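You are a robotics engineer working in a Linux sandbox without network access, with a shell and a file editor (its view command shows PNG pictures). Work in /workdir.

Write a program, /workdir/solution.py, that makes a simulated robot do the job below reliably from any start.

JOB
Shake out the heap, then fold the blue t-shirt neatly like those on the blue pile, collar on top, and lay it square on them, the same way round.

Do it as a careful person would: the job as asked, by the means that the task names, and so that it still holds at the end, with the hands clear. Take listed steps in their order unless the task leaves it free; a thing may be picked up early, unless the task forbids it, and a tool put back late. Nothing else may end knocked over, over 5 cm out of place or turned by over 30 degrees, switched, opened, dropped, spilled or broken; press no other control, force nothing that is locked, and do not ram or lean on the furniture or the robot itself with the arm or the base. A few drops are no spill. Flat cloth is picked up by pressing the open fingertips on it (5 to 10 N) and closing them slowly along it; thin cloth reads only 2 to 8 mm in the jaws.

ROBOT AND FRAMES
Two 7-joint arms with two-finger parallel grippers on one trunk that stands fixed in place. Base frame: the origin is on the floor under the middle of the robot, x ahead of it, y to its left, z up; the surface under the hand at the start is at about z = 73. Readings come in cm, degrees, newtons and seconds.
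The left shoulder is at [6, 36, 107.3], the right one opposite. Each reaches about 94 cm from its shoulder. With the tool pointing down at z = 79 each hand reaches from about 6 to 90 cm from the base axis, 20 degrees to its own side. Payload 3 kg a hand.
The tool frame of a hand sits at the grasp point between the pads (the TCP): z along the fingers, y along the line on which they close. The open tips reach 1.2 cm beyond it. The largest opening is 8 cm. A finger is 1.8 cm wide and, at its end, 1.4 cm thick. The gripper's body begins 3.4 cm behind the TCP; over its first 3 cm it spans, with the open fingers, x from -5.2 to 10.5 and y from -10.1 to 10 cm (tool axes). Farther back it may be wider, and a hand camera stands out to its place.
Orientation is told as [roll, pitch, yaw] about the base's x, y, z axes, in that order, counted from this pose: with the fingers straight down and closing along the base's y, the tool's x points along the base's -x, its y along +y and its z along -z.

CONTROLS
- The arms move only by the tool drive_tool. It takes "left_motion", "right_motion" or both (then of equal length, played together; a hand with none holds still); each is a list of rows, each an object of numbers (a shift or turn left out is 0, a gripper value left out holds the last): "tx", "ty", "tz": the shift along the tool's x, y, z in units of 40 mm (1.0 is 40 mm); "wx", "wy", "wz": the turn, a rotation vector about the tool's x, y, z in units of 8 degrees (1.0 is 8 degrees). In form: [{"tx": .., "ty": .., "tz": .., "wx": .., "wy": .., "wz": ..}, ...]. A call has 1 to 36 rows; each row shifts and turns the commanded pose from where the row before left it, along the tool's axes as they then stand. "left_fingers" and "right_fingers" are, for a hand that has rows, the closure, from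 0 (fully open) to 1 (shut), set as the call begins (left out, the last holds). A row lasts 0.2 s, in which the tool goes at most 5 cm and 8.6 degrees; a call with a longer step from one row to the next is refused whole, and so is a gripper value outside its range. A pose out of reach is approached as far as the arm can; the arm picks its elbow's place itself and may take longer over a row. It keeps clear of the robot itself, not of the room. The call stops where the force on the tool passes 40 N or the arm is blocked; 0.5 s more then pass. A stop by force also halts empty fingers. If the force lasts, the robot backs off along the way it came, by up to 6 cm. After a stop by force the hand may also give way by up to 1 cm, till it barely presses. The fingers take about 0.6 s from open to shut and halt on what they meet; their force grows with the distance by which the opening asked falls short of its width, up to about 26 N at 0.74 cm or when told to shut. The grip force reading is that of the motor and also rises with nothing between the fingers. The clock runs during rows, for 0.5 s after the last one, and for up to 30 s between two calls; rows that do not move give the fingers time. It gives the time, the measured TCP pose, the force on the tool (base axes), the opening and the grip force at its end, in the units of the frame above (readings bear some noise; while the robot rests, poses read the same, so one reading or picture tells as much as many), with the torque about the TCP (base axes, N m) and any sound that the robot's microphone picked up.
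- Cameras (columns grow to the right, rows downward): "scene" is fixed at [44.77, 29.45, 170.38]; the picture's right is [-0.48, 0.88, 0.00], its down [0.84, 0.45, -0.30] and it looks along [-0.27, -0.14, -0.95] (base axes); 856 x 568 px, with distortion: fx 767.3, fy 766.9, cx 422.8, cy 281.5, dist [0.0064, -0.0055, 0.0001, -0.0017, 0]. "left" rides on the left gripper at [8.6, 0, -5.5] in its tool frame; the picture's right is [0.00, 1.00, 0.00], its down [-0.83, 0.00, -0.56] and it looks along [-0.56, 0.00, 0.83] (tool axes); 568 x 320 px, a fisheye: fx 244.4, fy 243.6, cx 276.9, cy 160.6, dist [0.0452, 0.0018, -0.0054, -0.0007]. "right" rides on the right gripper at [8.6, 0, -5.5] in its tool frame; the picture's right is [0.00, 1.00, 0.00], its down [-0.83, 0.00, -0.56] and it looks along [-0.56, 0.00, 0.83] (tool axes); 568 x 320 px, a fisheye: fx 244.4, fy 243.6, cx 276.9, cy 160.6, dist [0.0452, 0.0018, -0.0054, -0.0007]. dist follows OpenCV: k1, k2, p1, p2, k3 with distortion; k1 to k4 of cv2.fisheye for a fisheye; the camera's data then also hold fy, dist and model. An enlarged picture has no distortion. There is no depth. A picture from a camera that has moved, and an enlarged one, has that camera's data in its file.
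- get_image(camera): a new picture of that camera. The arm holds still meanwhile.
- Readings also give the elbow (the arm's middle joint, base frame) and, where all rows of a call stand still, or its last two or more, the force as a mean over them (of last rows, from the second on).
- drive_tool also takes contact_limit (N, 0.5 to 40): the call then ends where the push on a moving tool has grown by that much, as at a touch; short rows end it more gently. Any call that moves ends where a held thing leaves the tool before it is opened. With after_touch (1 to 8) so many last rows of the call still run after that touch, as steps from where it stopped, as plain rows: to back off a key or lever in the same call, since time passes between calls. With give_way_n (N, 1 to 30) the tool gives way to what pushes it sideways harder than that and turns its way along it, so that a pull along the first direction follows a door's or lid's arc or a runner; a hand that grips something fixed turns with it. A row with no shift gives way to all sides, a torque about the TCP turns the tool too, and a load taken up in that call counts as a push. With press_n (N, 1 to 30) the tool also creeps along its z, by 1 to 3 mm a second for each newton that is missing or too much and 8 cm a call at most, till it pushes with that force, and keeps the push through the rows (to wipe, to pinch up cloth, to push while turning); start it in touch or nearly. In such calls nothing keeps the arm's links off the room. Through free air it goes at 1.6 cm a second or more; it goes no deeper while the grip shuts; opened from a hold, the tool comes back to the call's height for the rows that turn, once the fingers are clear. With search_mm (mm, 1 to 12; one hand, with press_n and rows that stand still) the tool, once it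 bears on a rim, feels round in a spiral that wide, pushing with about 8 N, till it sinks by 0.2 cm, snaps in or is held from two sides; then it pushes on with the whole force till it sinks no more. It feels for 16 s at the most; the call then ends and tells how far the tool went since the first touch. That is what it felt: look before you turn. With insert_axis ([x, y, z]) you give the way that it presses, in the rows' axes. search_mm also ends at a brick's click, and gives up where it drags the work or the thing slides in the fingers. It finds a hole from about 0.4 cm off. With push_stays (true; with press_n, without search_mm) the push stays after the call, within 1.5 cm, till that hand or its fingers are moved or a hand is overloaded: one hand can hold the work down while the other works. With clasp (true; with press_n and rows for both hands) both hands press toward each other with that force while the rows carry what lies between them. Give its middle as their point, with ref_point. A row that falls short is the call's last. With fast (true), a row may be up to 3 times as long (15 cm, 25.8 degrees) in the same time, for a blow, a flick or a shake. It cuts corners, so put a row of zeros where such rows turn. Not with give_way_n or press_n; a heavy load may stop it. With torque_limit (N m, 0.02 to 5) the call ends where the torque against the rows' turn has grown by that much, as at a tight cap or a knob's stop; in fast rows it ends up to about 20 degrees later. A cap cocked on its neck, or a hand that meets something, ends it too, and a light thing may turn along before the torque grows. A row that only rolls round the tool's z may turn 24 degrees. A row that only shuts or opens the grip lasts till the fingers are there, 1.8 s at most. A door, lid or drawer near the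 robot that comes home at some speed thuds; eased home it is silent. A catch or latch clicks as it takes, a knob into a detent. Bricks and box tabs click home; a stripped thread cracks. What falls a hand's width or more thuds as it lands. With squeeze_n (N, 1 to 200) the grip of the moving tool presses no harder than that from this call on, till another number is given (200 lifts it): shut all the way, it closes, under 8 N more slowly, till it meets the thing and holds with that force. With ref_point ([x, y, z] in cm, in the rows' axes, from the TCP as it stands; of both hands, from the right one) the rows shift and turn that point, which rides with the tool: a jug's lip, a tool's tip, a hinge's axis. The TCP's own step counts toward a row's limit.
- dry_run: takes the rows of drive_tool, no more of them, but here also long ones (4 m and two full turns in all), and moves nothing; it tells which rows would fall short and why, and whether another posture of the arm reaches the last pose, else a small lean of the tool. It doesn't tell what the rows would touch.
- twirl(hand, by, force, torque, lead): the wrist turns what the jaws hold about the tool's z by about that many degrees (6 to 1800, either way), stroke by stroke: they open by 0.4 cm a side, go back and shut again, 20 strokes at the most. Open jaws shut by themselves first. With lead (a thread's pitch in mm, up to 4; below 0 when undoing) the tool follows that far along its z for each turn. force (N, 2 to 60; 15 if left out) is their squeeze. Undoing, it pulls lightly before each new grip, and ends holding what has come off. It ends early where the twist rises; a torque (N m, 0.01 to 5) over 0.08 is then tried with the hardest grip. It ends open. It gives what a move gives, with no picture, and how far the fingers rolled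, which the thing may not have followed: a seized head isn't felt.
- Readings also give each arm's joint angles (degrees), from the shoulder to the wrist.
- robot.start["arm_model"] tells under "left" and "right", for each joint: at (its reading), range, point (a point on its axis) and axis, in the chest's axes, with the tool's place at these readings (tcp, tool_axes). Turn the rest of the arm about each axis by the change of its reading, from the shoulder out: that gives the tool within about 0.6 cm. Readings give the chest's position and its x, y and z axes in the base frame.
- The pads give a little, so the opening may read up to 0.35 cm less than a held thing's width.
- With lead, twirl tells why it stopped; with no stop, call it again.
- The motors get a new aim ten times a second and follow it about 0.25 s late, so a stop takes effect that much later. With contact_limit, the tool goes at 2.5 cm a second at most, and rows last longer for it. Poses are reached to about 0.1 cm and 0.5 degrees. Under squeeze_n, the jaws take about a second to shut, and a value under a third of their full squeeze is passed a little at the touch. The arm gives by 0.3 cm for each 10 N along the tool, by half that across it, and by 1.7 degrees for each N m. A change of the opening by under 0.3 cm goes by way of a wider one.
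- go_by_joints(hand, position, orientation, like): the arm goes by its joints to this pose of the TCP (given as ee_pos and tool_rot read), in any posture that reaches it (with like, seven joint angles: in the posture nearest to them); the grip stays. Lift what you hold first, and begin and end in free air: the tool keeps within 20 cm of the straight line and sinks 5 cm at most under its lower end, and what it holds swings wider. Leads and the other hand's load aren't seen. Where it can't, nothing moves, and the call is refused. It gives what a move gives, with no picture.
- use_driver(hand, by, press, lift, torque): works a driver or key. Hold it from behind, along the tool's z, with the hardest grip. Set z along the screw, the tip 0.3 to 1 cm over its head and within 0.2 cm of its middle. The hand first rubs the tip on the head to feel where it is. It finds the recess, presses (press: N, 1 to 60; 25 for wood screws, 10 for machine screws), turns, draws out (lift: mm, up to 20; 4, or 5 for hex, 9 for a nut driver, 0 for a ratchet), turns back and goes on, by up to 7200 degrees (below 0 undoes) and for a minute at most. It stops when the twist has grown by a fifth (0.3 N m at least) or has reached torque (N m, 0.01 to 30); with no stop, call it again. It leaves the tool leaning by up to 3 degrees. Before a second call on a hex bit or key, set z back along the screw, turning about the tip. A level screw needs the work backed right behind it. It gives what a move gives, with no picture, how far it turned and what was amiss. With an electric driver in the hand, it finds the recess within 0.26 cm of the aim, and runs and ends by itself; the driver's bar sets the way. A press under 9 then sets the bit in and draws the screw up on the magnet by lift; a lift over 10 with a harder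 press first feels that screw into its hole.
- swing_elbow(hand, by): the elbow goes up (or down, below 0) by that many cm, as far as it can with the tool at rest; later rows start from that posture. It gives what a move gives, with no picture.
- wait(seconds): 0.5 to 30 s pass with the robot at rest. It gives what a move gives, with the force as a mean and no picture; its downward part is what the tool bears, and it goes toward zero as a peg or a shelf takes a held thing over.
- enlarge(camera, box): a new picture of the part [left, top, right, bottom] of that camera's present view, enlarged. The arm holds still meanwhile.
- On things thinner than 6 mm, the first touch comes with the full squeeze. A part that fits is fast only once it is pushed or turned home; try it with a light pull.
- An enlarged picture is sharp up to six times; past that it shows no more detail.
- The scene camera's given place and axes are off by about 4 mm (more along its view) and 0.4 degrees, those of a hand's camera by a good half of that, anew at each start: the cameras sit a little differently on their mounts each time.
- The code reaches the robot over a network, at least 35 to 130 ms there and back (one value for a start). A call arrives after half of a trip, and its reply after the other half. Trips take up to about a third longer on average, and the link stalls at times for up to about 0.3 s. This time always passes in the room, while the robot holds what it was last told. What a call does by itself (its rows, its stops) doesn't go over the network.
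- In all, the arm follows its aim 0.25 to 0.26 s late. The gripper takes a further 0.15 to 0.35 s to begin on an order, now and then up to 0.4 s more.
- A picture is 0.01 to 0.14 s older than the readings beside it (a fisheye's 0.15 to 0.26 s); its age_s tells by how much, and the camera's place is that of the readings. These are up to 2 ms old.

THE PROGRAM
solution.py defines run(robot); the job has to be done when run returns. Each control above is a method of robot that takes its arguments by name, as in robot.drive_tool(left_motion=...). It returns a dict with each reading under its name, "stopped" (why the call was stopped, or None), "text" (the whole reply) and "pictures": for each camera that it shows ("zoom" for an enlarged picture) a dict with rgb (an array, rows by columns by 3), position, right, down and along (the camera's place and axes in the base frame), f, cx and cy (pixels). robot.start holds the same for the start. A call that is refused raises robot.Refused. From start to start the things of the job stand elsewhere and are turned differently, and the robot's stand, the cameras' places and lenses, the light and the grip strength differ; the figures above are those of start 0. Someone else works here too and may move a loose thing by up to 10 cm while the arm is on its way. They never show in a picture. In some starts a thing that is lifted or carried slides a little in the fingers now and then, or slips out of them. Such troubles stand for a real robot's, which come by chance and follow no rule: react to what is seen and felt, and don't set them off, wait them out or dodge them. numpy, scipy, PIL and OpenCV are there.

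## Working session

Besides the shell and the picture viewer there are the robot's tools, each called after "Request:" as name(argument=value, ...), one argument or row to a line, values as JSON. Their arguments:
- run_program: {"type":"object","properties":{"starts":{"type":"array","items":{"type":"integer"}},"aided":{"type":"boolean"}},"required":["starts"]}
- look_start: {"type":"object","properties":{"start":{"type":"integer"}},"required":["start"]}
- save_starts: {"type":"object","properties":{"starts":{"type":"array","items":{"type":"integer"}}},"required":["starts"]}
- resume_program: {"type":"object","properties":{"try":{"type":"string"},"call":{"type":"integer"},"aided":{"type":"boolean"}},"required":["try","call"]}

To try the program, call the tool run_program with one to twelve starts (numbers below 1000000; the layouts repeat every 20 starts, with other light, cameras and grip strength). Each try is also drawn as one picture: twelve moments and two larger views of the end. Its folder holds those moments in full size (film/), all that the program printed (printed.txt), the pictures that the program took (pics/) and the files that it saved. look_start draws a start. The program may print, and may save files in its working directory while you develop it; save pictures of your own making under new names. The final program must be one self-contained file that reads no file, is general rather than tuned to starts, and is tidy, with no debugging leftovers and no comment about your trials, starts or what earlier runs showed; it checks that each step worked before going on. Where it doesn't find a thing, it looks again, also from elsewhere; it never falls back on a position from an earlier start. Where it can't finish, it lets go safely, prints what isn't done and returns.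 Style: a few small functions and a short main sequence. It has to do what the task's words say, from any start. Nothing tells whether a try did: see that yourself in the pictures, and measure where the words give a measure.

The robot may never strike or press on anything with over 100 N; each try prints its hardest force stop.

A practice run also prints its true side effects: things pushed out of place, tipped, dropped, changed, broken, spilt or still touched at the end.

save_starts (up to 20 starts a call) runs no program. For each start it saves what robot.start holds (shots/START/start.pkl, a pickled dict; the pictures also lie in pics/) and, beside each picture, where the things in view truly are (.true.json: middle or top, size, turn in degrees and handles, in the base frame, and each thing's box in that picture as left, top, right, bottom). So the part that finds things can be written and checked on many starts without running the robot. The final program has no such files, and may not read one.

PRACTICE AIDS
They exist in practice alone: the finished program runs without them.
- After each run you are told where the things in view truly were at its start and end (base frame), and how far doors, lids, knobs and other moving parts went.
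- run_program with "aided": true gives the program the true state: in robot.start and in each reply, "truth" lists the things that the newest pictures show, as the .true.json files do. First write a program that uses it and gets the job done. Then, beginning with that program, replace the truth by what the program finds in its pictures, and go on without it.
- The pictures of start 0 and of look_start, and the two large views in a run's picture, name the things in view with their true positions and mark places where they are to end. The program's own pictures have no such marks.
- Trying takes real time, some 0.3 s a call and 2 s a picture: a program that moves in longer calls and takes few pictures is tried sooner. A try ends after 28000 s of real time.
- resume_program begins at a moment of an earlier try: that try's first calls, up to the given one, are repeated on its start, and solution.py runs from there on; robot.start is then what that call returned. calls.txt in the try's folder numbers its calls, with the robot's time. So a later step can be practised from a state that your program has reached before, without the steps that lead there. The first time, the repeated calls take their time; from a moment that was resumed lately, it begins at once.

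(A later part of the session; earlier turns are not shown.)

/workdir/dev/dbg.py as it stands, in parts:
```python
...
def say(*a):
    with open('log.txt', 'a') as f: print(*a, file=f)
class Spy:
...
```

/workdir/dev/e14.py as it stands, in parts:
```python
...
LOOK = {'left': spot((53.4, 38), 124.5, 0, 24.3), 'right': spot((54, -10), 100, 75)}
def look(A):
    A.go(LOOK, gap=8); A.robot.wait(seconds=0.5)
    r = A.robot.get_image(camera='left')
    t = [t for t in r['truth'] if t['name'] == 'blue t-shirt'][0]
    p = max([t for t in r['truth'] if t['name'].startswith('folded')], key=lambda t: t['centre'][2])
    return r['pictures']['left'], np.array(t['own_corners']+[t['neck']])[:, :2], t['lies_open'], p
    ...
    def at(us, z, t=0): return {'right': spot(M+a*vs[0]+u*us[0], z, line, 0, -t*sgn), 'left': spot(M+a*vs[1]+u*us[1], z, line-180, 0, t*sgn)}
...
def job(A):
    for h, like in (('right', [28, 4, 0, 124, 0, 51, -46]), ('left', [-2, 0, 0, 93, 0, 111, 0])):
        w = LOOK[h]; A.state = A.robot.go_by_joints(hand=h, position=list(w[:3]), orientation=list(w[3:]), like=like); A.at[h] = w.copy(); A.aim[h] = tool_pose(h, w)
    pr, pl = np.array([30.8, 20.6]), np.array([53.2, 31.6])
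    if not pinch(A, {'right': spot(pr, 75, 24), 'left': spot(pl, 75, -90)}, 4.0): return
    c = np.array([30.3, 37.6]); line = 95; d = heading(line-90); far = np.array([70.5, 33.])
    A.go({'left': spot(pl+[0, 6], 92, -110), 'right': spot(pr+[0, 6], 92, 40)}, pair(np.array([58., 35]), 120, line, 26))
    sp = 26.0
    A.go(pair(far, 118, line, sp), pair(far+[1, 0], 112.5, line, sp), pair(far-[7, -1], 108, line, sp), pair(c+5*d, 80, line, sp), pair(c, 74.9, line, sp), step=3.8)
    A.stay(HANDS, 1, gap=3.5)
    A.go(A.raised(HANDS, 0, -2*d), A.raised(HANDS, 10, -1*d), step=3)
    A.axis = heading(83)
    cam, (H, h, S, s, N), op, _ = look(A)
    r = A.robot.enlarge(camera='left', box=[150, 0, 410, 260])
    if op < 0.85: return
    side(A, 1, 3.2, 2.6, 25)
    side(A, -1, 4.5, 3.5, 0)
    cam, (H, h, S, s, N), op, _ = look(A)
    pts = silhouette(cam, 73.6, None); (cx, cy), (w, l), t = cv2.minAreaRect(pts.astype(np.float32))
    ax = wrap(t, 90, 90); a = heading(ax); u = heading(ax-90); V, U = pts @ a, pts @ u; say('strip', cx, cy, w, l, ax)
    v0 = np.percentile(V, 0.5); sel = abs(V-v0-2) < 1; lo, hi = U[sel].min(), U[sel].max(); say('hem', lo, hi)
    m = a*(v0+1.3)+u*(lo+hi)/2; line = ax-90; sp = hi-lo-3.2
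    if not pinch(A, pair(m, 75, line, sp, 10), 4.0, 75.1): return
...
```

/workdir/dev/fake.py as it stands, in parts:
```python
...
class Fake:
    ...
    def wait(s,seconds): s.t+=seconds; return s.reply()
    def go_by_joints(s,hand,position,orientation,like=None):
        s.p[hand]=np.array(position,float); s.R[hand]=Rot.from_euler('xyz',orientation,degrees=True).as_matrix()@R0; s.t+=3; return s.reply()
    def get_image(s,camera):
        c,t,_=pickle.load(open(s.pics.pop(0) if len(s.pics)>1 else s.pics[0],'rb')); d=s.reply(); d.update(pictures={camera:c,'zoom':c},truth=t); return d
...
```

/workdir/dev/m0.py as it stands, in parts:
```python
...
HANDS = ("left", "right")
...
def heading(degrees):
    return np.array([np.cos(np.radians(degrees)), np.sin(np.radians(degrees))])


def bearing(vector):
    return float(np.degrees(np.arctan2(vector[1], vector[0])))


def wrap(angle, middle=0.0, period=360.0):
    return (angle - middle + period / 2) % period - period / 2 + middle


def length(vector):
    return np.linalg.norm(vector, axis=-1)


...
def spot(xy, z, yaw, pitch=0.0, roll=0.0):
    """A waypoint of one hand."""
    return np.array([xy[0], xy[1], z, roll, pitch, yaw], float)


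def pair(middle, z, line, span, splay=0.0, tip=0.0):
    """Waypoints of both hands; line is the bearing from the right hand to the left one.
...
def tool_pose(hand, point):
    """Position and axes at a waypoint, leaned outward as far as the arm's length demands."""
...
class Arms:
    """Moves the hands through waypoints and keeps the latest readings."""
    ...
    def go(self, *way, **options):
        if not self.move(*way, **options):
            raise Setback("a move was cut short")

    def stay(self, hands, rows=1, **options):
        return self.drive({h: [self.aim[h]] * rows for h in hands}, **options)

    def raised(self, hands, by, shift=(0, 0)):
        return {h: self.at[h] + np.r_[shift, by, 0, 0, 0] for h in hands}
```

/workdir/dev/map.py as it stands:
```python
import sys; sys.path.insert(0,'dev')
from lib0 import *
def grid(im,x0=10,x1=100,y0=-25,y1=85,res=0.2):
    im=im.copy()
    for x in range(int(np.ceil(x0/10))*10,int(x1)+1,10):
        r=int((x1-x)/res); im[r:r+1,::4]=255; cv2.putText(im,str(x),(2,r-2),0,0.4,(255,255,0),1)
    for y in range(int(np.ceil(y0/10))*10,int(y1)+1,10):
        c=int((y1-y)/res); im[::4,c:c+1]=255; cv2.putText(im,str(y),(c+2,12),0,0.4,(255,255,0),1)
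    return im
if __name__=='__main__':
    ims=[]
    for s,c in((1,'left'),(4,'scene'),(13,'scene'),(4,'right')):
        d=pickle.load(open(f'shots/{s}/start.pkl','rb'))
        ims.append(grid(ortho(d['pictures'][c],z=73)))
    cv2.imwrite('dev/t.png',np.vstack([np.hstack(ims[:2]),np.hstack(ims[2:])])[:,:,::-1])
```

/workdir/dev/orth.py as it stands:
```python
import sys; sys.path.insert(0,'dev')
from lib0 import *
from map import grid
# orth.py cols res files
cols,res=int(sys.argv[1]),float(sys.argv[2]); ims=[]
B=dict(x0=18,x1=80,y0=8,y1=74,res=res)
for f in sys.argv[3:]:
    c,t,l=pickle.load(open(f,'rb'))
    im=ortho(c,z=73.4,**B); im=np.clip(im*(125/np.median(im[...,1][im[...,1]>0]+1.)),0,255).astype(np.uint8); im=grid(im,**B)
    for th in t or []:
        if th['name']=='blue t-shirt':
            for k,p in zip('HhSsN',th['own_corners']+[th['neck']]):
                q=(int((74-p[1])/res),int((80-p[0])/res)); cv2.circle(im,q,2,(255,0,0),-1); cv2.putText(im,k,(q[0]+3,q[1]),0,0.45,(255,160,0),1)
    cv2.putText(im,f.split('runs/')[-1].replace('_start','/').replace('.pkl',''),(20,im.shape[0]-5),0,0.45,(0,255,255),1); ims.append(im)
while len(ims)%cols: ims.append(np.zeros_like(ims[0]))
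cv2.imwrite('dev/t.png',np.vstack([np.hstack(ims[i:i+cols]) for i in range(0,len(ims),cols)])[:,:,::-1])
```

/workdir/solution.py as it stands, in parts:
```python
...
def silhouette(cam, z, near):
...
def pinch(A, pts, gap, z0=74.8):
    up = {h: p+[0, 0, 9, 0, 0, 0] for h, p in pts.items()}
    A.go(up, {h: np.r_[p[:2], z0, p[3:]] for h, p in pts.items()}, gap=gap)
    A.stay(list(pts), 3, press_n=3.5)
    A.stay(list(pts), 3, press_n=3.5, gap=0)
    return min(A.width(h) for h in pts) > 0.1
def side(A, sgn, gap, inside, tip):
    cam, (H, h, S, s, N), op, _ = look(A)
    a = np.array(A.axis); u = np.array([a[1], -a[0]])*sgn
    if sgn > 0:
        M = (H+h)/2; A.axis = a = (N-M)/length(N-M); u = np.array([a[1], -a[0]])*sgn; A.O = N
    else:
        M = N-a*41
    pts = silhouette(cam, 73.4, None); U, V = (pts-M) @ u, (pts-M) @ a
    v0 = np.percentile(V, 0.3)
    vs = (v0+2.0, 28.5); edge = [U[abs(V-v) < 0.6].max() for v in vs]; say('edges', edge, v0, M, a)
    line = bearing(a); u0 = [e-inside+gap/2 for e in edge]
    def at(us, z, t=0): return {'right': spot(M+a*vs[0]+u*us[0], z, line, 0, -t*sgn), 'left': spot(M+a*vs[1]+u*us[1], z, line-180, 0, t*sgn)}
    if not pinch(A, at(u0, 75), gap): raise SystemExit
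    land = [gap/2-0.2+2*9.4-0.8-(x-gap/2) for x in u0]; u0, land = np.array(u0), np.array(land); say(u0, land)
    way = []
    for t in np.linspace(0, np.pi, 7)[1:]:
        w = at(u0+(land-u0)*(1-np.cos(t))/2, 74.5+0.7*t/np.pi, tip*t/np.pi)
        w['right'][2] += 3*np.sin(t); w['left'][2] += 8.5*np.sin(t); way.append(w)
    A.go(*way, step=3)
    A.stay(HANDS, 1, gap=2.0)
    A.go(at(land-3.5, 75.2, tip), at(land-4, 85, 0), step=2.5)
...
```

View /workdir/runs/020_start12/film.png

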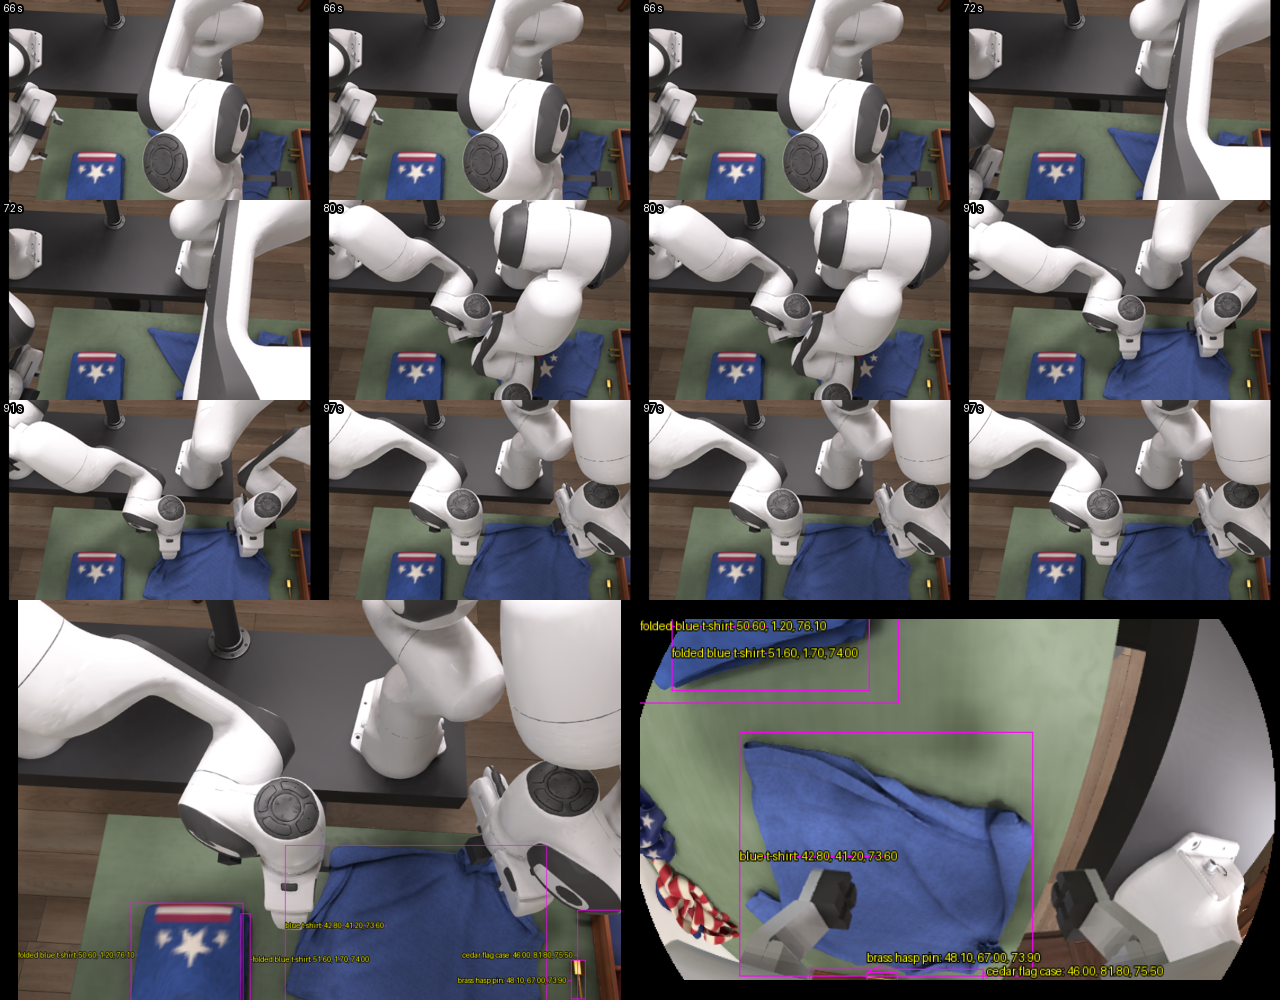

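```bash
cd /workdir && tail -12 runs/020_start12/calls.txt && python - <<'E'
s=open('dev/e14.py').read()
s=s.replace("""    A.go(LOOK, gap=8); A.robot.wait(seconds=0.5)
""","""    for h, like in (('right', [28, 4, 0, 124, 0, 51, -46]), ('left', [-2, 0, 0, 93, 0, 111, 0])):
        w = LOOK[h]; A.state = A.robot.go_by_joints(hand=h, position=list(w[:3]), orientation=list(w[3:]), like=like); A.at[h] = w.copy(); A.aim[h] = tool_pose(h, w)
    A.stay(HANDS, 1, gap=8)
""")
i=s.index("    for h, like", s.index("def job")); j=s.index("    A.axis = heading(83)")
s=s[:i]+s[j:]
s=s.replace("if op < 0.85: return","if op < 0.75: return")
open('dev/e15.py','w').write(s)
E
cat dev/m0.py dev/dbg.py dev/e15.py > solution.py
```

```text
30 66.2 s get_image
31 66.3 s get_image
32 69.3 s go_by_joints
33 72.5 s go_by_joints
34 76.0 s drive_tool
35 77.2 s drive_tool
36 80.4 s drive_tool
37 85.2 s drive_tool
38 90.7 s drive_tool
39 92.4 s drive_tool
40 95.7 s drive_tool
41 97.0 s drive_tool
```

Request:
resume_program(
  try="020_start12",
  call=40,
  aided=true,
)

```text
start 12: the program ran to its end; ended at 140 s after 22 calls; force stops 0; side effects: parade tee is still touched; picture: runs/021_start12/film.png
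truly, at the start (base frame, cm): blue t-shirt middle [35.4, 28.7, 76.3], its own corners (two of the hem, then the upper outer ends) [[27.4, 27.8, 73.1], [34.5, 28.9, 73.1], [40.2, 18.8, 73.1], [29.8, 35.9, 73.1]], the middle of its top edge [43.9, 26.3, 73.5], 19% lying open; folded blue t-shirt middle [50.6, 1.2, 76.1], turned -88.0 degrees; folded blue t-shirt middle [51.6, 1.7, 74.0], turned -90.0 degrees; brass hasp pin middle [48.1, 67.0, 73.9], turned -90.0 degrees; blue star banner middle [82.9, 24.8, 75.1], its own corners [[81.7, 33.5, 73.1], [74.0, 24.7, 73.9], [91.1, 19.5, 73.1], [81.6, 32.8, 74.2]], 25% lying open
truly, at the end (base frame, cm): blue t-shirt middle [40.5, 41.0, 73.9], its own corners (two of the hem, then the upper outer ends) [[52.1, 17.4, 73.2], [32.5, 23.4, 74.3], [28.4, 47.3, 73.4], [46.3, 45.5, 74.6]], the middle of its top edge [44.5, 60.4, 74.4], 64% lying open; brass hasp pin middle [48.1, 67.0, 73.9], turned -90.0 degrees; folded blue t-shirt middle [51.6, 1.7, 74.0], turned -90.0 degrees; folded blue t-shirt middle [50.6, 1.2, 76.1], turned -88.0 degrees; cedar flag case middle [46.0, 81.8, 75.5], turned -90.0 degrees
```

```bash
cd /workdir && cat runs/021_start12/log.txt; rm -f dev/t.png; python dev/orth.py 2 0.11 runs/021_start12/p01_left.pkl runs/021_start12/p03_left.pkl runs/021_start12/p04_left.pkl; ls runs/021_start12
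```

```text
#1 [look] 2r 97.5s |r [54.0,-10.0,100.0] [0,0,75] F[0.0,-0.3,0.7] w3.52
#2 [look] 6r 101.7s |l [53.4,38.0,124.5] [0,24,0] F[0.4,-0.3,-0.6] w3.48
#3 [look] 7r 103.3s |l [53.4,38.0,124.5] [0,24,0] F[0.1,0.2,-0.1] w7.98 |r [54.0,-10.0,100.0] [0,0,75] F[0.0,-0.2,-0.6] w7.98
#4 [look] PIC 1 [[52.9, 17.3, 73.2], [30.7, 24.3, 74.3], [29.3, 48.1, 73.9], [61.9, 43.3, 73.1]] [46.8, 60.1, 73.4] 0.81 76.8
#5 [] PIC 2 [[52.9, 17.3, 73.2], [30.7, 24.3, 74.3], [29.3, 48.1, 73.9], [61.9, 43.3, 73.1]] [46.8, 60.1, 73.4] 0.81 76.8
#6 [look<side] 11r 104.4s |r [54.0,-10.0,100.0] [0,0,75] F[0.6,0.3,-0.4] w7.98
#7 [look<side] 11r 105.2s |l [53.4,38.0,124.5] [0,24,0] F[0.1,-0.1,-0.6] w7.98
#8 [look<side] 12r 106.0s |l [53.4,38.0,124.5] [0,24,0] F[0.1,0.3,0.2] w7.98 |r [54.0,-10.0,100.0] [0,0,75] F[0.6,0.6,-0.1] w7.98
#9 [look<side] PIC 3 [[52.9, 17.3, 73.2], [30.7, 24.3, 74.3], [29.3, 48.1, 73.9], [61.9, 43.3, 73.1]] [46.8, 60.1, 73.4] 0.81 76.8
edges [np.float64(11.186166447242133), np.float64(18.41996819029356)] -1.6300104331179834 [41.8 20.8] [0.12620912 0.99200366]
#10 [pinch<side] 17r 109.7s |l [62.6,47.2,74.9] [0,0,-97] F[-0.1,0.6,0.2] w3.22 |r [51.7,20.2,74.7] [0,0,83] F[-0.3,-0.6,-0.3] w3.19
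#11 [pinch<side] 23r 110.9s |l [62.6,47.2,74.5] [0,0,-97] F[-0.3,0.4,2.0] w3.22 |r [51.7,20.3,74.5] [0,0,83] F[-0.9,-0.2,2.2] w3.19
#12 [pinch<side] 53r 116.9s |l [62.6,47.2,74.5] [0,0,-97] F[-1.1,0.2,2.6] w0.62 |r [51.7,20.3,74.5] [0,0,83] F[-1.2,0.5,4.1] w0.43
[10.18616645 17.41996819] [10.81383355  3.58003181]
#13 [side] 75r 120.6s |l [49.0,48.5,75.3] [25,0,-97] F[0.6,0.1,0.0] w0.45 |r [52.6,19.7,75.1] [-25,0,83] F[-0.2,0.4,1.7] w0.43
#14 [side] 82r 121.8s |l [49.0,48.5,75.4] [25,0,-97] F[0.8,-0.8,1.0] w1.96 |r [52.8,19.7,75.3] [-25,0,83] F[0.7,0.0,8.1] w1.95
#15 [side] 90r 124.4s |l [44.9,49.2,85.0] [0,0,-97] F[0.4,-0.9,-0.1] w1.94 |r [48.7,20.3,84.8] [0,0,83] F[0.0,0.2,0.7] w2.05
#16 [look<side] 92r 126.2s |r [54.0,-10.0,100.0] [0,0,75] F[1.0,-0.8,0.6] w2.05
#17 [look<side] 94r 129.7s |l [53.4,38.0,124.5] [0,24,0] F[0.2,0.7,0.4] w1.94
#18 [look<side] 96r 131.5s |l [53.4,38.0,124.5] [0,24,0] F[-0.1,0.1,1.4] w7.97 |r [54.0,-10.0,100.0] [0,0,75] F[0.2,0.4,-0.9] w7.99
#19 [look<side] PIC 4 [[52.1, 17.3, 73.3], [33.2, 23.1, 74.3], [30.7, 47.2, 73.8], [46.3, 45.5, 74.6]] [45.3, 60.3, 75.2] 0.61 77.8
edges [np.float64(11.014774466520223), np.float64(16.929438519949663)] -0.8375407586218603 [40.12542621 19.62784999] [0.12620912 0.99200366]
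#20 [pinch<side] 104r 136.8s |l [27.9,49.9,75.2] [0,0,-97] F[0.8,0.2,-0.3] w4.47 |r [30.4,21.7,74.9] [0,0,83] F[-0.1,-0.3,0.4] w4.48
#21 [pinch<side] 111r 138.1s |l [27.9,49.9,74.9] [0,0,-97] F[-0.3,0.2,1.2] w4.47 |r [30.4,21.7,74.5] [0,0,83] F[-0.3,1.2,-0.1] w4.48
#22 [pinch<side] 122r 139.9s |l [27.9,49.9,74.9] [0,0,-97] F[1.2,-0.2,2.8] w0.51 |r [30.4,21.7,74.2] [0,0,83] F[-0.4,-0.8,2.9] w0.0
calls.txt
film
film.png
log.txt
p01_left.pkl
p02_left.pkl
p03_left.pkl
p04_left.pkl
pics
printed.txt
solution.py
```

View /workdir/dev/t.png

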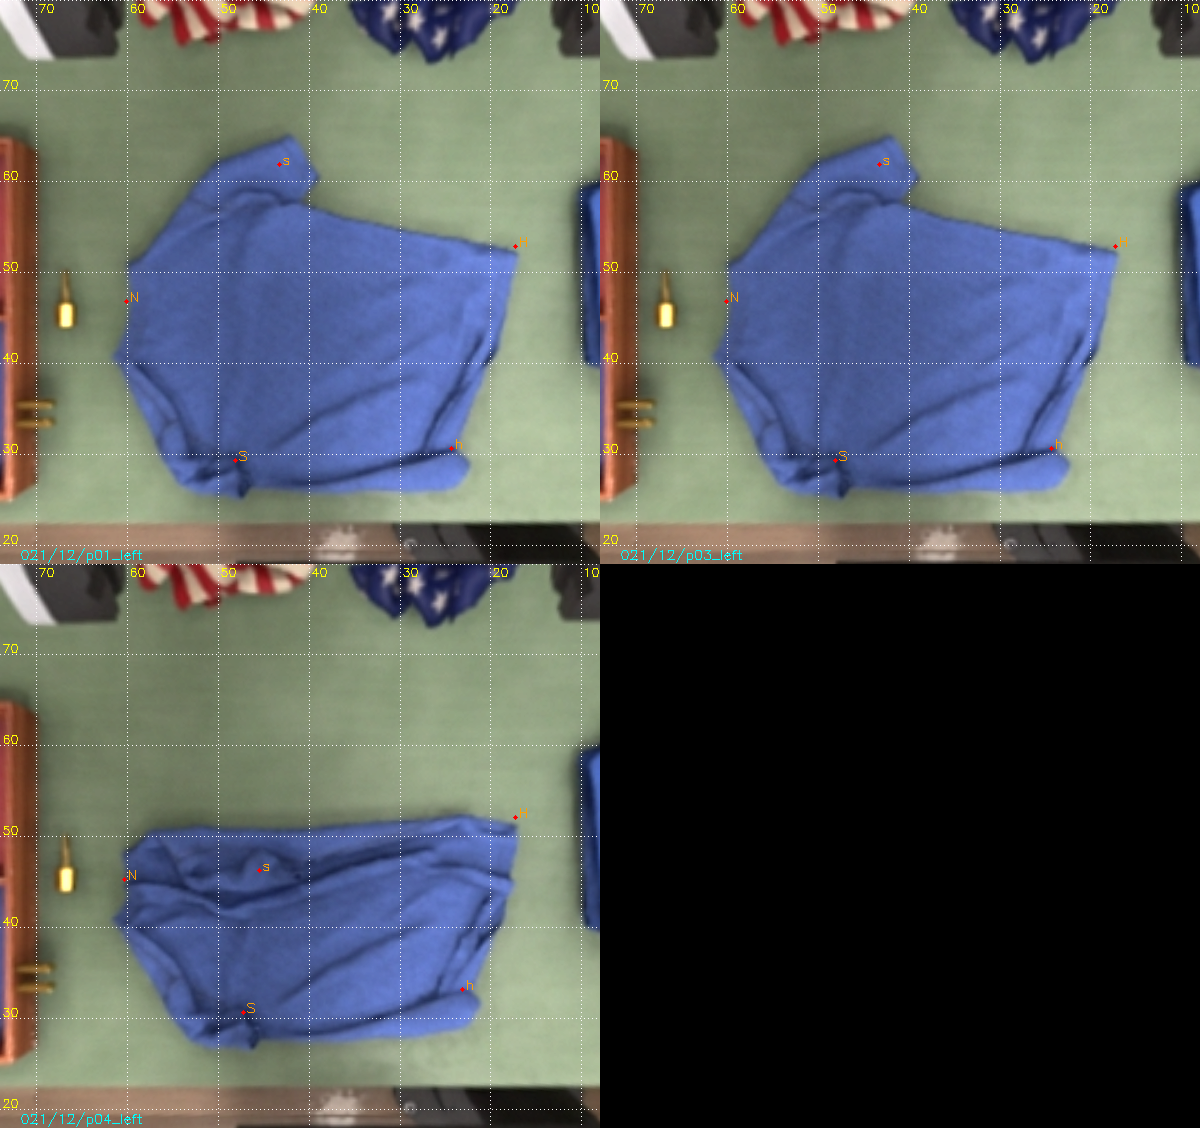

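```bash
cd /workdir && ls runs/005_start*/ | head -80; rm -f dev/t.png; for s in 0 1 4 5 7 12; do ls runs/005_start$s/*left.pkl | tail -1; done > /tmp/l; python dev/orth.py 3 0.14 $(cat /tmp/l)
```

```text
runs/005_start0/:
calls.txt
film
film.png
log.txt
p01_heap_left.pkl
p02_hang_right.pkl
p03_line_left.pkl
p04_hang_right.pkl
p05_line_left.pkl
p06_hang_right.pkl
p07_tip_right.pkl
p08_two_left.pkl
p09_two_right.pkl
p10_two_scene.pkl
p11_laid_left.pkl
p12_laid_scene.pkl
pics
printed.txt
solution.py

runs/005_start1/:
calls.txt
film
film.png
log.txt
p01_heap_left.pkl
p02_hang_right.pkl
p03_line_left.pkl
p04_hang_right.pkl
p05_line_left.pkl
p06_hang_right.pkl
p07_tip_right.pkl
p08_two_left.pkl
p09_two_right.pkl
p10_two_scene.pkl
p11_laid_left.pkl
p12_laid_scene.pkl
pics
printed.txt
solution.py

runs/005_start12/:
calls.txt
film
film.png
log.txt
p01_heap_left.pkl
p02_hang_right.pkl
p03_line_left.pkl
p04_hang_right.pkl
p05_tip_right.pkl
p06_two_left.pkl
p07_two_right.pkl
p08_two_scene.pkl
p09_laid_left.pkl
p10_laid_scene.pkl
pics
printed.txt
solution.py

runs/005_start4/:
calls.txt
film
film.png
log.txt
p01_heap_left.pkl
p02_hang_right.pkl
p03_line_left.pkl
p04_hang_right.pkl
p05_line_left.pkl
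p06_hang_right.pkl
p07_tip_right.pkl
p08_two_left.pkl
p09_two_right.pkl
p10_two_scene.pkl
p11_laid_left.pkl
p12_laid_scene.pkl
pics
printed.txt
```

View /workdir/dev/t.png

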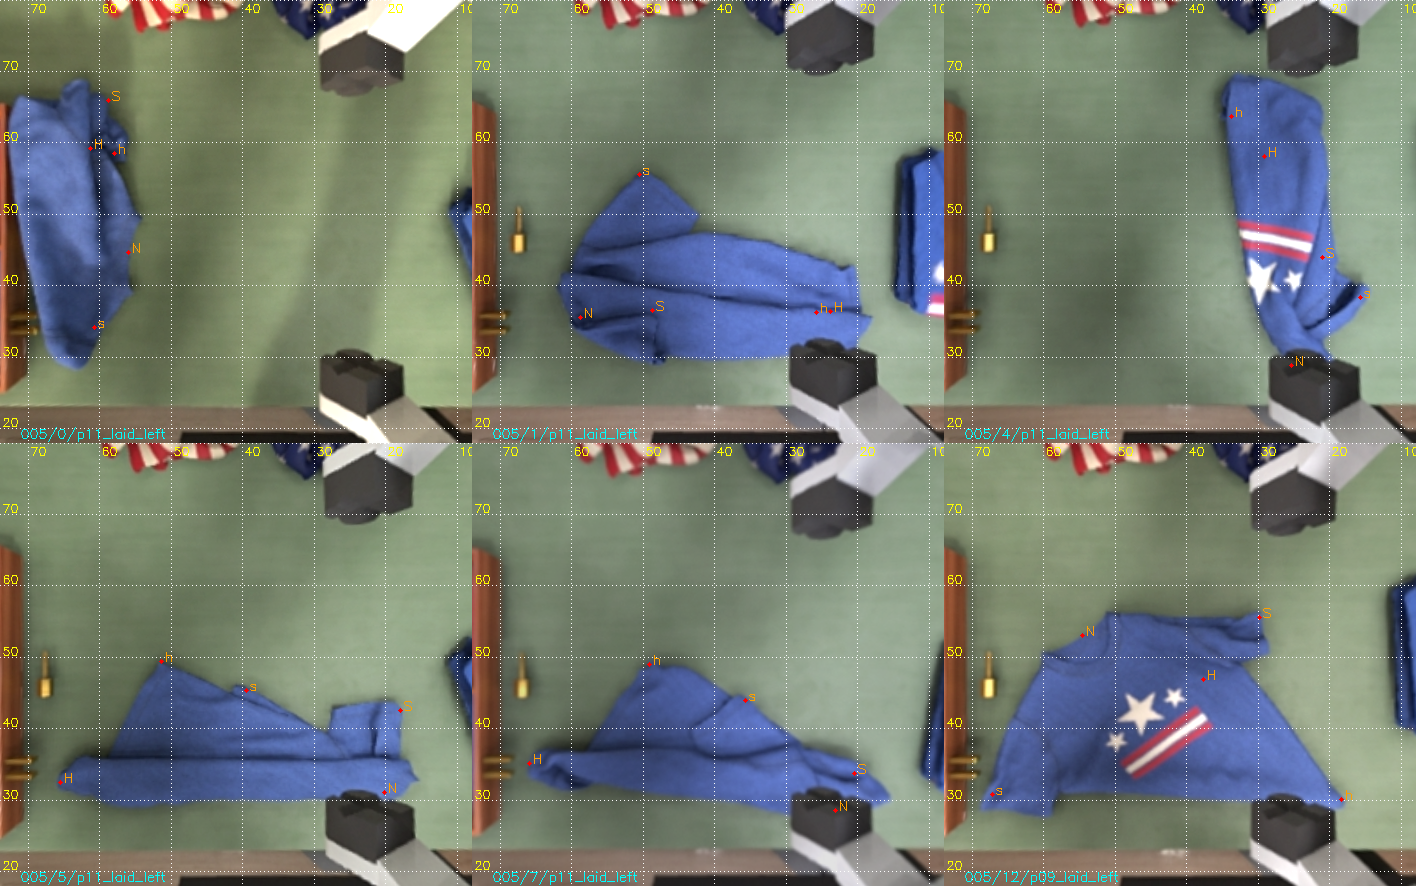

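```bash
cd /workdir && ls runs/00[6-9]*/*left.pkl runs/01[0-8]*/*left.pkl; rm -f dev/t.png; python dev/orth.py 5 0.2 $(ls runs/00[6-9]*/*left.pkl runs/01[0-48]*/*left.pkl | grep -v -e hang -e two | head -25)
```

```text
runs/006_start12/p01_two_left.pkl
runs/006_start12/p03_flat_left.pkl
runs/007_start12/p01_two_left.pkl
runs/007_start12/p02_flat_left.pkl
runs/007_start12/p03_two_left.pkl
runs/007_start12/p04_flat_left.pkl
runs/008_start12/p01_f1_left.pkl
runs/008_start12/p02_f2_left.pkl
runs/008_start12/p03_f4_left.pkl
runs/009_start12/p01_f5_left.pkl
runs/009_start12/p02_f6_left.pkl
runs/010_start12/p01_f5_left.pkl
runs/010_start12/p02_f6_left.pkl
runs/011_start12/p03_hang_left.pkl
runs/011_start12/p06_half_left.pkl
runs/011_start12/p08_end_left.pkl
runs/012_start12/p01_half_left.pkl
runs/012_start12/p03_hang_left.pkl
runs/012_start12/p05_end_left.pkl
runs/015_start12/p01_half_left.pkl
runs/015_start12/p03_hang_left.pkl
runs/015_start12/p05_end_left.pkl
runs/017_start12/p01_dragged_left.pkl
runs/017_start12/p02_hang_left.pkl
runs/017_start12/p04_half_left.pkl
runs/017_start12/p06_end_left.pkl
```

View /workdir/dev/t.png

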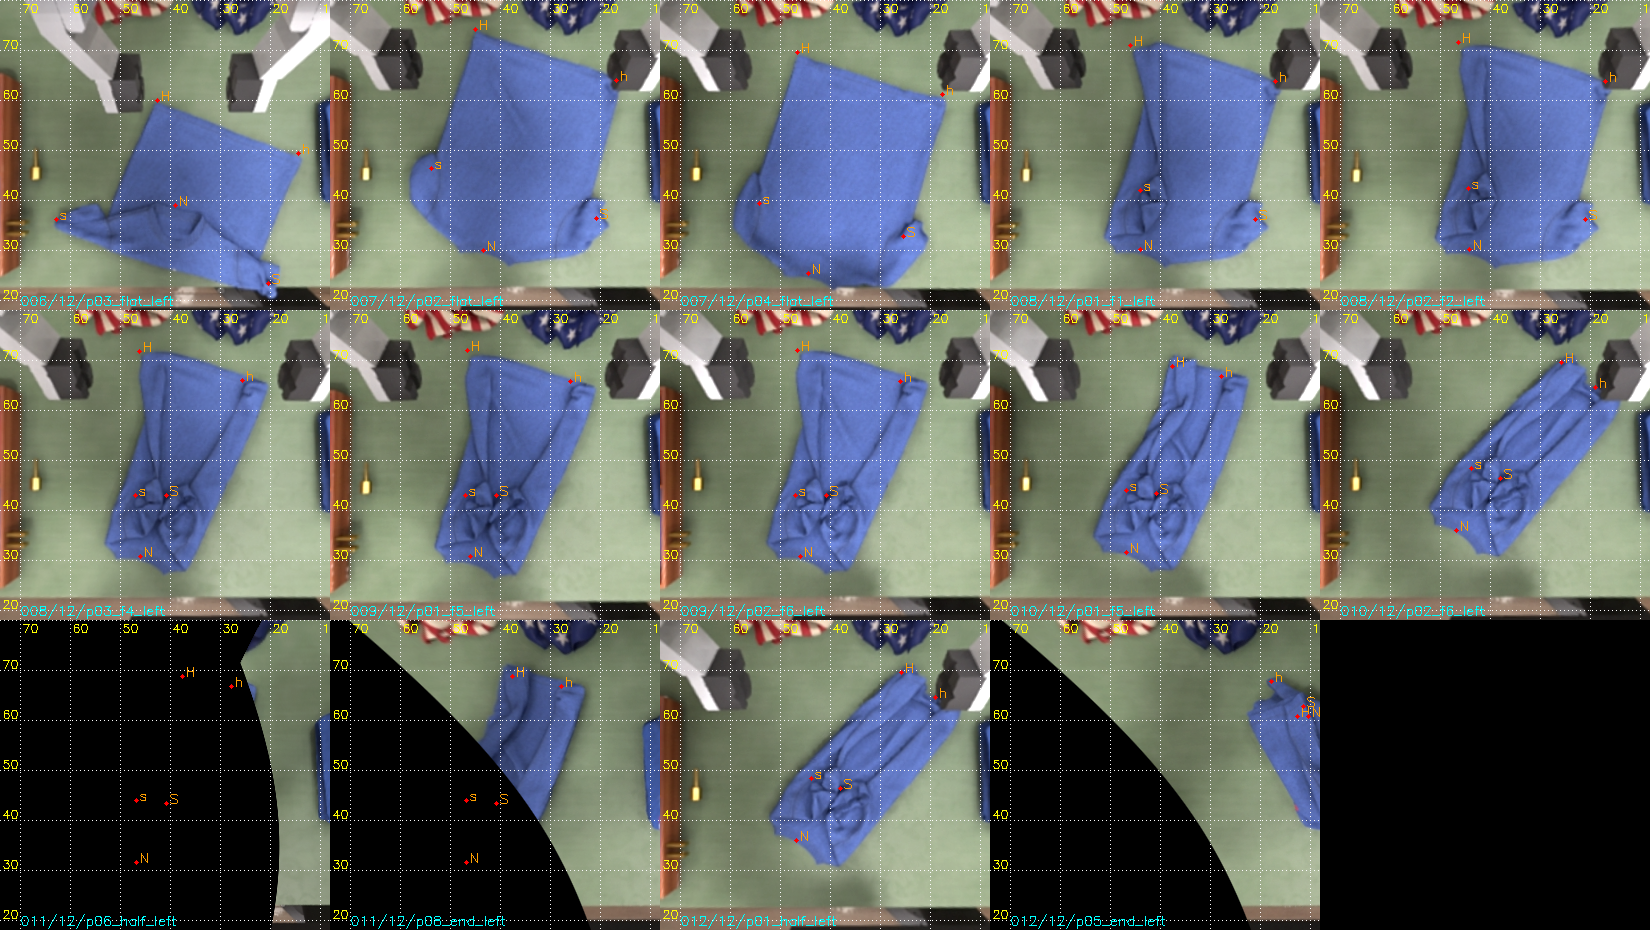

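```bash
cd /workdir && cat runs/007_start12/calls.txt | tail -32 | tr '\n' ';'; grep -n truth runs/007_start12/log.txt; python - <<'E'
s=open('dev/e15.py').read()
s=s[:s.index("def side(")]
s+='''
def tuck(A, M, a, sgn, top, drag, gap=4.0, tilt=20):
    u = np.array([a[1], -a[0]])*sgn; line = bearing(a); mid = M+a*(1.6+top)/2+u*9.1; sp = top-1.6
    if not pinch(A, pair(mid, 75, line, sp), gap): raise SystemExit
    def at(s, h, t=0, more=0.8): return pair(mid-u*s, 74.5+h, line, sp+more, 0, t*sgn)
    A.go(at(1, 3, 0, 0.3), at(14-drag, 14, tilt), step=3.5)
    A.robot.get_image(camera='left'); A.robot.get_image(camera='right')
    A.go(at(11.5-drag, 12, tilt), at(5-drag, 6, tilt), at(-0.5-drag, 1.2, 0), step=3)
    A.stay(HANDS, 1, gap=2.0)
    A.go(at(-3.5-drag, 1.2, 0), at(-3.5-drag, 14, 0), step=3)
def job(A):
    cam, (H, h, S, s, N), op, _ = look(A)
    if H[1] < h[1]: H, h = h, H
    line = bearing(H-h); a = heading(line+90); m = (H+h)/2+a*0.7
    if not pinch(A, pair(m, 75, line, 26.6), 4.0): return
    far, near = np.array([69.5, 36.]), np.array([28., 41]); d = (far-near)/length(far-near)
    A.go(pair(m+a*3, 84, line, 26.6), pair(m+a*12, 105, line, 27), pair(np.array([58., 35]), 121, 83, 27.2), pair(far, 119, 83, 27.2))
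    A.robot.wait(seconds=0.5)
    A.go(pair(far, 115.5, 83, 27.2), pair(far-d*7, 110, 83, 27.2), pair(near+5*d, 79.5, 83, 27.2), pair(near, 75.3, 83, 27.2), step=3.8)
    A.stay(HANDS, 1, gap=2.0)
    A.go(A.raised(HANDS, 0, -2*d), A.raised(HANDS, 14, 0*d), step=3)
    cam, (H, h, S, s, N), op, _ = look(A)
    M = (H+h)/2; a = (N-M)/length(N-M); u = np.array([a[1], -a[0]])
    pts = silhouette(cam, 73.4, None); M = M+a*np.percentile((pts-M) @ a, 1.0)
    tuck(A, M, a, 1, length(N-M)-3.2, 9)
    cam, (H, h, S, s, N), op, _ = look(A)
    pts = silhouette(cam, 73.6, None); V, U = (pts-M) @ a, (pts-M) @ u
    e = [U[abs(V-v) < 1].max() for v in (8, 30)]; say('edge', e)
    a = (a*22+u*(e[1]-e[0])); a /= length(a); M = M+u*e[0]; u = np.array([a[1], -a[0]]); M = M-u*9.4; M = M+a*np.percentile((pts-M) @ a, 1.0)
    tuck(A, M, a, -1, (N-M) @ a-3.2, 0)
    cam, (H, h, S, s, N), op, p = look(A)
    pts = silhouette(cam, 73.8, None); (cx, cy), (w, l), t = cv2.minAreaRect(pts.astype(np.float32))
    ax = wrap(t, 0, 90); a = heading(ax); u = heading(ax-90); V, U = pts @ a, pts @ u; say('strip', cx, cy, w, l, ax)
    v0 = (N @ a)-21.3; sel = abs(V-v0) < 2; lo, hi = U[sel].min(), U[sel].max(); say('mid', lo, hi)
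    m = a*v0+u*(lo+hi)/2; line = ax+90; sp = hi-lo-3.4
    if not pinch(A, pair(m, 75, line, sp, 10), 4.5, 75.3): return
    c = np.array(p['centre'][:2]); d = heading(p['yaw']+90); l2 = p['yaw']+180
    A.go(pair(m, 102, line, sp, 10), pair(c+d*14, 102, l2, sp, 10), step=4)
    A.robot.get_image(camera='left'); A.robot.get_image(camera='right')
    A.go(pair(c+d*13, 98, l2, sp, 10), pair(c+d*8, 94, l2, sp, 10), pair(c-d*2, 85.5, l2, sp, 10, -15), pair(c-d*9.4, 79.4, l2, sp, 10, -28), step=3)
    A.stay(HANDS, 1, gap=2.0)
    A.go(A.raised(HANDS, 0.3, -3*d), pair(c-d*15, 92, l2, sp+2, 10), step=2.5)
    look(A)
    A.go({'left': spot(c+[4, 0], 104, 0, 34), 'right': spot(c+[-6, -24], 92, 75, -31)}, gap=8); A.robot.wait(seconds=0.5)
    A.robot.get_image(camera='left'); A.robot.get_image(camera='right')
def run(robot):
    job(Arms(Spy(robot)))
'''
open('dev/e16.py','w').write(s)
E
cat dev/m0.py dev/dbg.py dev/e16.py > solution.py
cd /tmp/w && cat > t.py <<'E'
import sys,os; sys.path[:0]=['/workdir','/workdir/dev']
import solution as S, numpy as np, fake
from solution import *
F=fake.Fake(['/workdir/runs/019_start12/p02_flat_left.pkl'],'/workdir/shots/12/start.pkl')
G=S.GRID
def rect(x0,x1,y0,y1): return G[(G[...,0]>x0)&(G[...,0]<x1)&(G[...,1]>y0)&(G[...,1]<y1)]
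seq=[rect(27,68,25,55),rect(27,68,21,46),rect(27,68,21,40)]
S.silhouette=lambda *a: seq.pop(0)
T=[[[69.7,46.5],[61,17.5],[0,0],[0,0],[25.5,44]]]+[[[27,25],[27,55],[0,0],[0,0],[68,40]]]*9
def look(A):
    A.go(LOOK,gap=8); return None,np.array(T.pop(0),float),0.95,dict(centre=[50.6,1.2,76],yaw=-88)
S.look=look
if os.path.exists('log.txt'): os.remove('log.txt')
S.run(F); print(open('log.txt').read().replace('F[0.1,0.3,-0.3]','').replace('F[0.1,-0.1,-0.6]',''))
E
python t.py
```

```text
37 79.9 s get_image;38 80.0 s get_image;39 85.2 s drive_tool;40 87.4 s drive_tool;41 89.0 s drive_tool;42 93.4 s drive_tool;43 93.5 s get_image;44 93.6 s enlarge;45 93.7 s get_image;46 97.8 s drive_tool;47 99.0 s drive_tool;48 101.2 s drive_tool;49 105.0 s drive_tool;50 106.6 s drive_tool;51 106.7 s get_image;52 112.8 s drive_tool;53 114.2 s drive_tool;54 115.4 s drive_tool;55 119.7 s drive_tool;56 119.7 s get_image;57 119.8 s get_image;58 124.2 s drive_tool;59 125.4 s drive_tool;60 127.8 s drive_tool;61 131.1 s drive_tool;62 132.6 s drive_tool;63 132.7 s get_image;64 140.5 s drive_tool;65 141.9 s drive_tool;66 144.1 s drive_tool;67 148.1 s drive_tool;68 148.1 s get_image;7:   truth 1 left [[44.7, 53.8, 120.2], [36.2, 26.0, 121.3], [36.3, 21.2, 90.8], [47.2, 52.8, 85.4]] [39.7, 39.4, 80.0] 0.14
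12:   truth 2 left [[74.1, 44.9, 73.2], [64.0, 16.7, 75.6], [36.4, 20.8, 74.0], [46.2, 53.7, 73.1]] [29.9, 43.2, 73.2] 0.9
19:   truth 3 left [[60.6, 48.7, 82.3], [52.9, 23.7, 80.6], [42.9, 23.5, 108.6], [47.9, 46.3, 110.8]] [47.6, 37.5, 117.6] 0.17
24:   truth 4 left [[69.6, 46.5, 73.4], [61.1, 17.6, 74.3], [32.6, 25.2, 74.1], [39.2, 54.1, 73.1]] [25.2, 44.4, 73.2] 0.9
#1 [] 0r 2.4s |l [53.4,38.0,124.5] [0,24,0]  w8.0 |r [54.0,-10.0,100.0] [0,0,75]  w8.0 
#2 [pinch] 0r 6.2s |l [68.5,44.9,74.8] [0,0,-107]  w4.0 |r [60.9,19.5,74.8] [0,0,73]  w4.0 
#3 [pinch] 0r 7.4s |l [68.5,44.9,74.8] [0,0,-107]  w4.0 |r [60.9,19.5,74.8] [0,0,73]  w4.0 
#4 [pinch] 0r 8.6s |l [68.5,44.9,74.8] [0,0,-107]  w0.4 |r [60.9,19.5,74.8] [0,0,73]  w0.4 
#5 [] 0r 12.2s |l [71.2,49.5,119.0] [0,0,-97]  w0.4 |r [67.8,22.5,119.0] [-23,-25,88]  w0.4 
#6 [] 0r 12.7s 
#7 [] 0r 16.9s |l [29.7,54.5,75.3] [0,0,-97]  w0.4 |r [26.3,27.5,75.3] [0,0,83]  w0.4 
#8 [] 0r 17.7s |l [29.7,54.5,75.3] [0,0,-97]  w2.0 |r [26.3,27.5,75.3] [0,0,83]  w2.0 
#9 [] 0r 19.5s |l [29.7,54.5,89.3] [0,0,-97]  w2.0 |r [26.3,27.5,89.3] [0,0,83]  w2.0 
#10 [] 0r 22.5s |l [53.4,38.0,124.5] [0,24,0]  w8.0 |r [54.0,-10.0,100.0] [0,0,75]  w8.0 
#11 [pinch<tuck] 0r 27.9s |l [64.8,30.9,74.8] [0,0,180]  w4.0 |r [29.2,30.9,74.8] [0,0,0]  w4.0 
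#12 [pinch<tuck] 0r 29.1s |l [64.8,30.9,74.8] [0,0,180]  w4.0 |r [29.2,30.9,74.8] [0,0,0]  w4.0 
#13 [pinch<tuck] 0r 30.3s |l [64.8,30.9,74.8] [0,0,180]  w0.4 |r [29.2,30.9,74.8] [0,0,0]  w0.4 
#14 [tuck] 0r 31.9s |l [65.2,35.9,88.5] [-20,0,180]  w0.4 |r [28.8,35.9,88.5] [20,0,0]  w0.4 
#15 [tuck] PIC 1 [[79.3, 22.0, 76.2], [80.3, 24.5, 77.1], [76.9, 50.9, 76.3], [61.7, 43.4, 73.3]] [68.4, 56.6, 73.5] 0.3 80.1
#16 [tuck] PIC 2 [[79.3, 22.0, 76.2], [80.3, 24.5, 77.1], [76.9, 50.9, 76.3], [61.7, 43.4, 73.3]] [68.4, 56.6, 73.5] 0.3 80.1
#17 [tuck] 0r 34.1s |l [65.2,21.4,75.7] [0,0,180]  w0.4 |r [28.8,21.4,75.7] [0,0,0]  w0.4 
#18 [tuck] 0r 34.9s |l [65.2,21.4,75.7] [0,0,180]  w2.0 |r [28.8,21.4,75.7] [0,0,0]  w2.0 
#19 [tuck] 0r 36.7s |l [65.2,18.4,88.5] [0,0,180]  w2.0 |r [28.8,18.4,88.5] [0,0,0]  w2.0 
#20 [] 0r 41.7s |l [53.4,38.0,124.5] [0,24,0]  w8.0 |r [54.0,-10.0,100.0] [0,0,75]  w8.0 
edge [np.float64(18.800000000000153), np.float64(18.800000000000153)]
#21 [pinch<tuck] 0r 47.1s |l [64.8,39.7,74.8] [0,0,180]  w4.0 |r [29.2,39.7,74.8] [2,-1,0]  w4.0 
#22 [pinch<tuck] 0r 48.3s |l [64.8,39.7,74.8] [0,0,180]  w4.0 |r [29.2,39.7,74.8] [2,-1,0]  w4.0 
#23 [pinch<tuck] 0r 49.5s |l [64.8,39.7,74.8] [0,0,180]  w0.4 |r [29.2,39.7,74.8] [2,-1,0]  w0.4 
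#24 [tuck] 0r 51.3s |l [65.2,25.7,88.5] [20,0,-180]  w0.4 |r [28.8,25.7,88.5] [-20,0,0]  w0.4 
#25 [tuck] PIC 3 [[79.3, 22.0, 76.2], [80.3, 24.5, 77.1], [76.9, 50.9, 76.3], [61.7, 43.4, 73.3]] [68.4, 56.6, 73.5] 0.3 80.1
#26 [tuck] PIC 4 [[79.3, 22.0, 76.2], [80.3, 24.5, 77.1], [76.9, 50.9, 76.3], [61.7, 43.4, 73.3]] [68.4, 56.6, 73.5] 0.3 80.1
#27 [tuck] 0r 53.5s |l [65.2,40.2,75.7] [0,0,-180]  w0.4 |r [28.8,40.2,75.7] [3,-1,0]  w0.4 
#28 [tuck] 0r 54.3s |l [65.2,40.2,75.7] [0,0,-180]  w2.0 |r [28.8,40.2,75.7] [3,-1,0]  w2.0 
#29 [tuck] 0r 56.3s |l [65.2,43.2,88.5] [0,0,-180]  w2.0 |r [28.8,43.2,88.5] [8,-2,0]  w2.0 
#30 [] 0r 61.3s |l [53.4,38.0,124.5] [0,24,0]  w8.0 |r [54.0,-10.0,100.0] [0,0,75]  w8.0 
strip 47.599998474121094 30.600000381469727 18.799999237060547 40.79999923706055 0.0
mid -39.99999999999978 -21.199999999999843
#31 [pinch] 0r 64.7s |l [46.7,38.3,75.3] [0,-10,-90]  w4.5 |r [46.7,22.9,75.3] [0,-10,90]  w4.5 
#32 [pinch] 0r 65.9s |l [46.7,38.3,75.3] [0,-10,-90]  w4.5 |r [46.7,22.9,75.3] [0,-10,90]  w4.5 
#33 [pinch] 0r 67.1s |l [46.7,38.3,75.3] [0,-10,-90]  w0.4 |r [46.7,22.9,75.3] [0,-10,90]  w0.4 
#34 [] 0r 70.9s |l [64.3,9.4,102.0] [0,-10,-88]  w0.4 |r [64.9,-6.0,102.0] [0,-10,92]  w0.4 
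#35 [] PIC 5 [[79.3, 22.0, 76.2], [80.3, 24.5, 77.1], [76.9, 50.9, 76.3], [61.7, 43.4, 73.3]] [68.4, 56.6, 73.5] 0.3 80.1
#36 [] PIC 6 [[79.3, 22.0, 76.2], [80.3, 24.5, 77.1], [76.9, 50.9, 76.3], [61.7, 43.4, 73.3]] [68.4, 56.6, 73.5] 0.3 80.1
#37 [] 0r 74.3s |l [40.9,8.6,79.4] [28,-10,-88]  w0.4 |r [41.5,-6.8,79.4] [-28,-10,92]  w0.4 
#38 [] 0r 75.1s |l [40.9,8.6,79.4] [28,-10,-88]  w2.0 |r [41.5,-6.8,79.4] [-28,-10,92]  w2.0 
#39 [] 0r 77.3s |l [35.3,9.4,92.0] [0,-10,-88]  w2.0 |r [35.9,-8.0,92.0] [0,-10,92]  w2.0 
#40 [] 0r 80.3s |l [53.4,38.0,124.5] [0,24,0]  w8.0 |r [54.0,-10.0,100.0] [0,0,75]  w8.0 
#41 [] 0r 82.7s |l [54.6,1.2,104.0] [0,34,0]  w8.0 |r [44.6,-22.8,92.0] [0,-31,75]  w8.0 
#42 [] 0r 83.2s 
#43 [] PIC 7 [[79.3, 22.0, 76.2], [80.3, 24.5, 77.1], [76.9, 50.9, 76.3], [61.7, 43.4, 73.3]] [68.4, 56.6, 73.5] 0.3 80.1
#44 [] PIC 8 [[79.3, 22.0, 76.2], [80.3, 24.5, 77.1], [76.9, 50.9, 76.3], [61.7, 43.4, 73.3]] [68.4, 56.6, 73.5] 0.3 80.1
```

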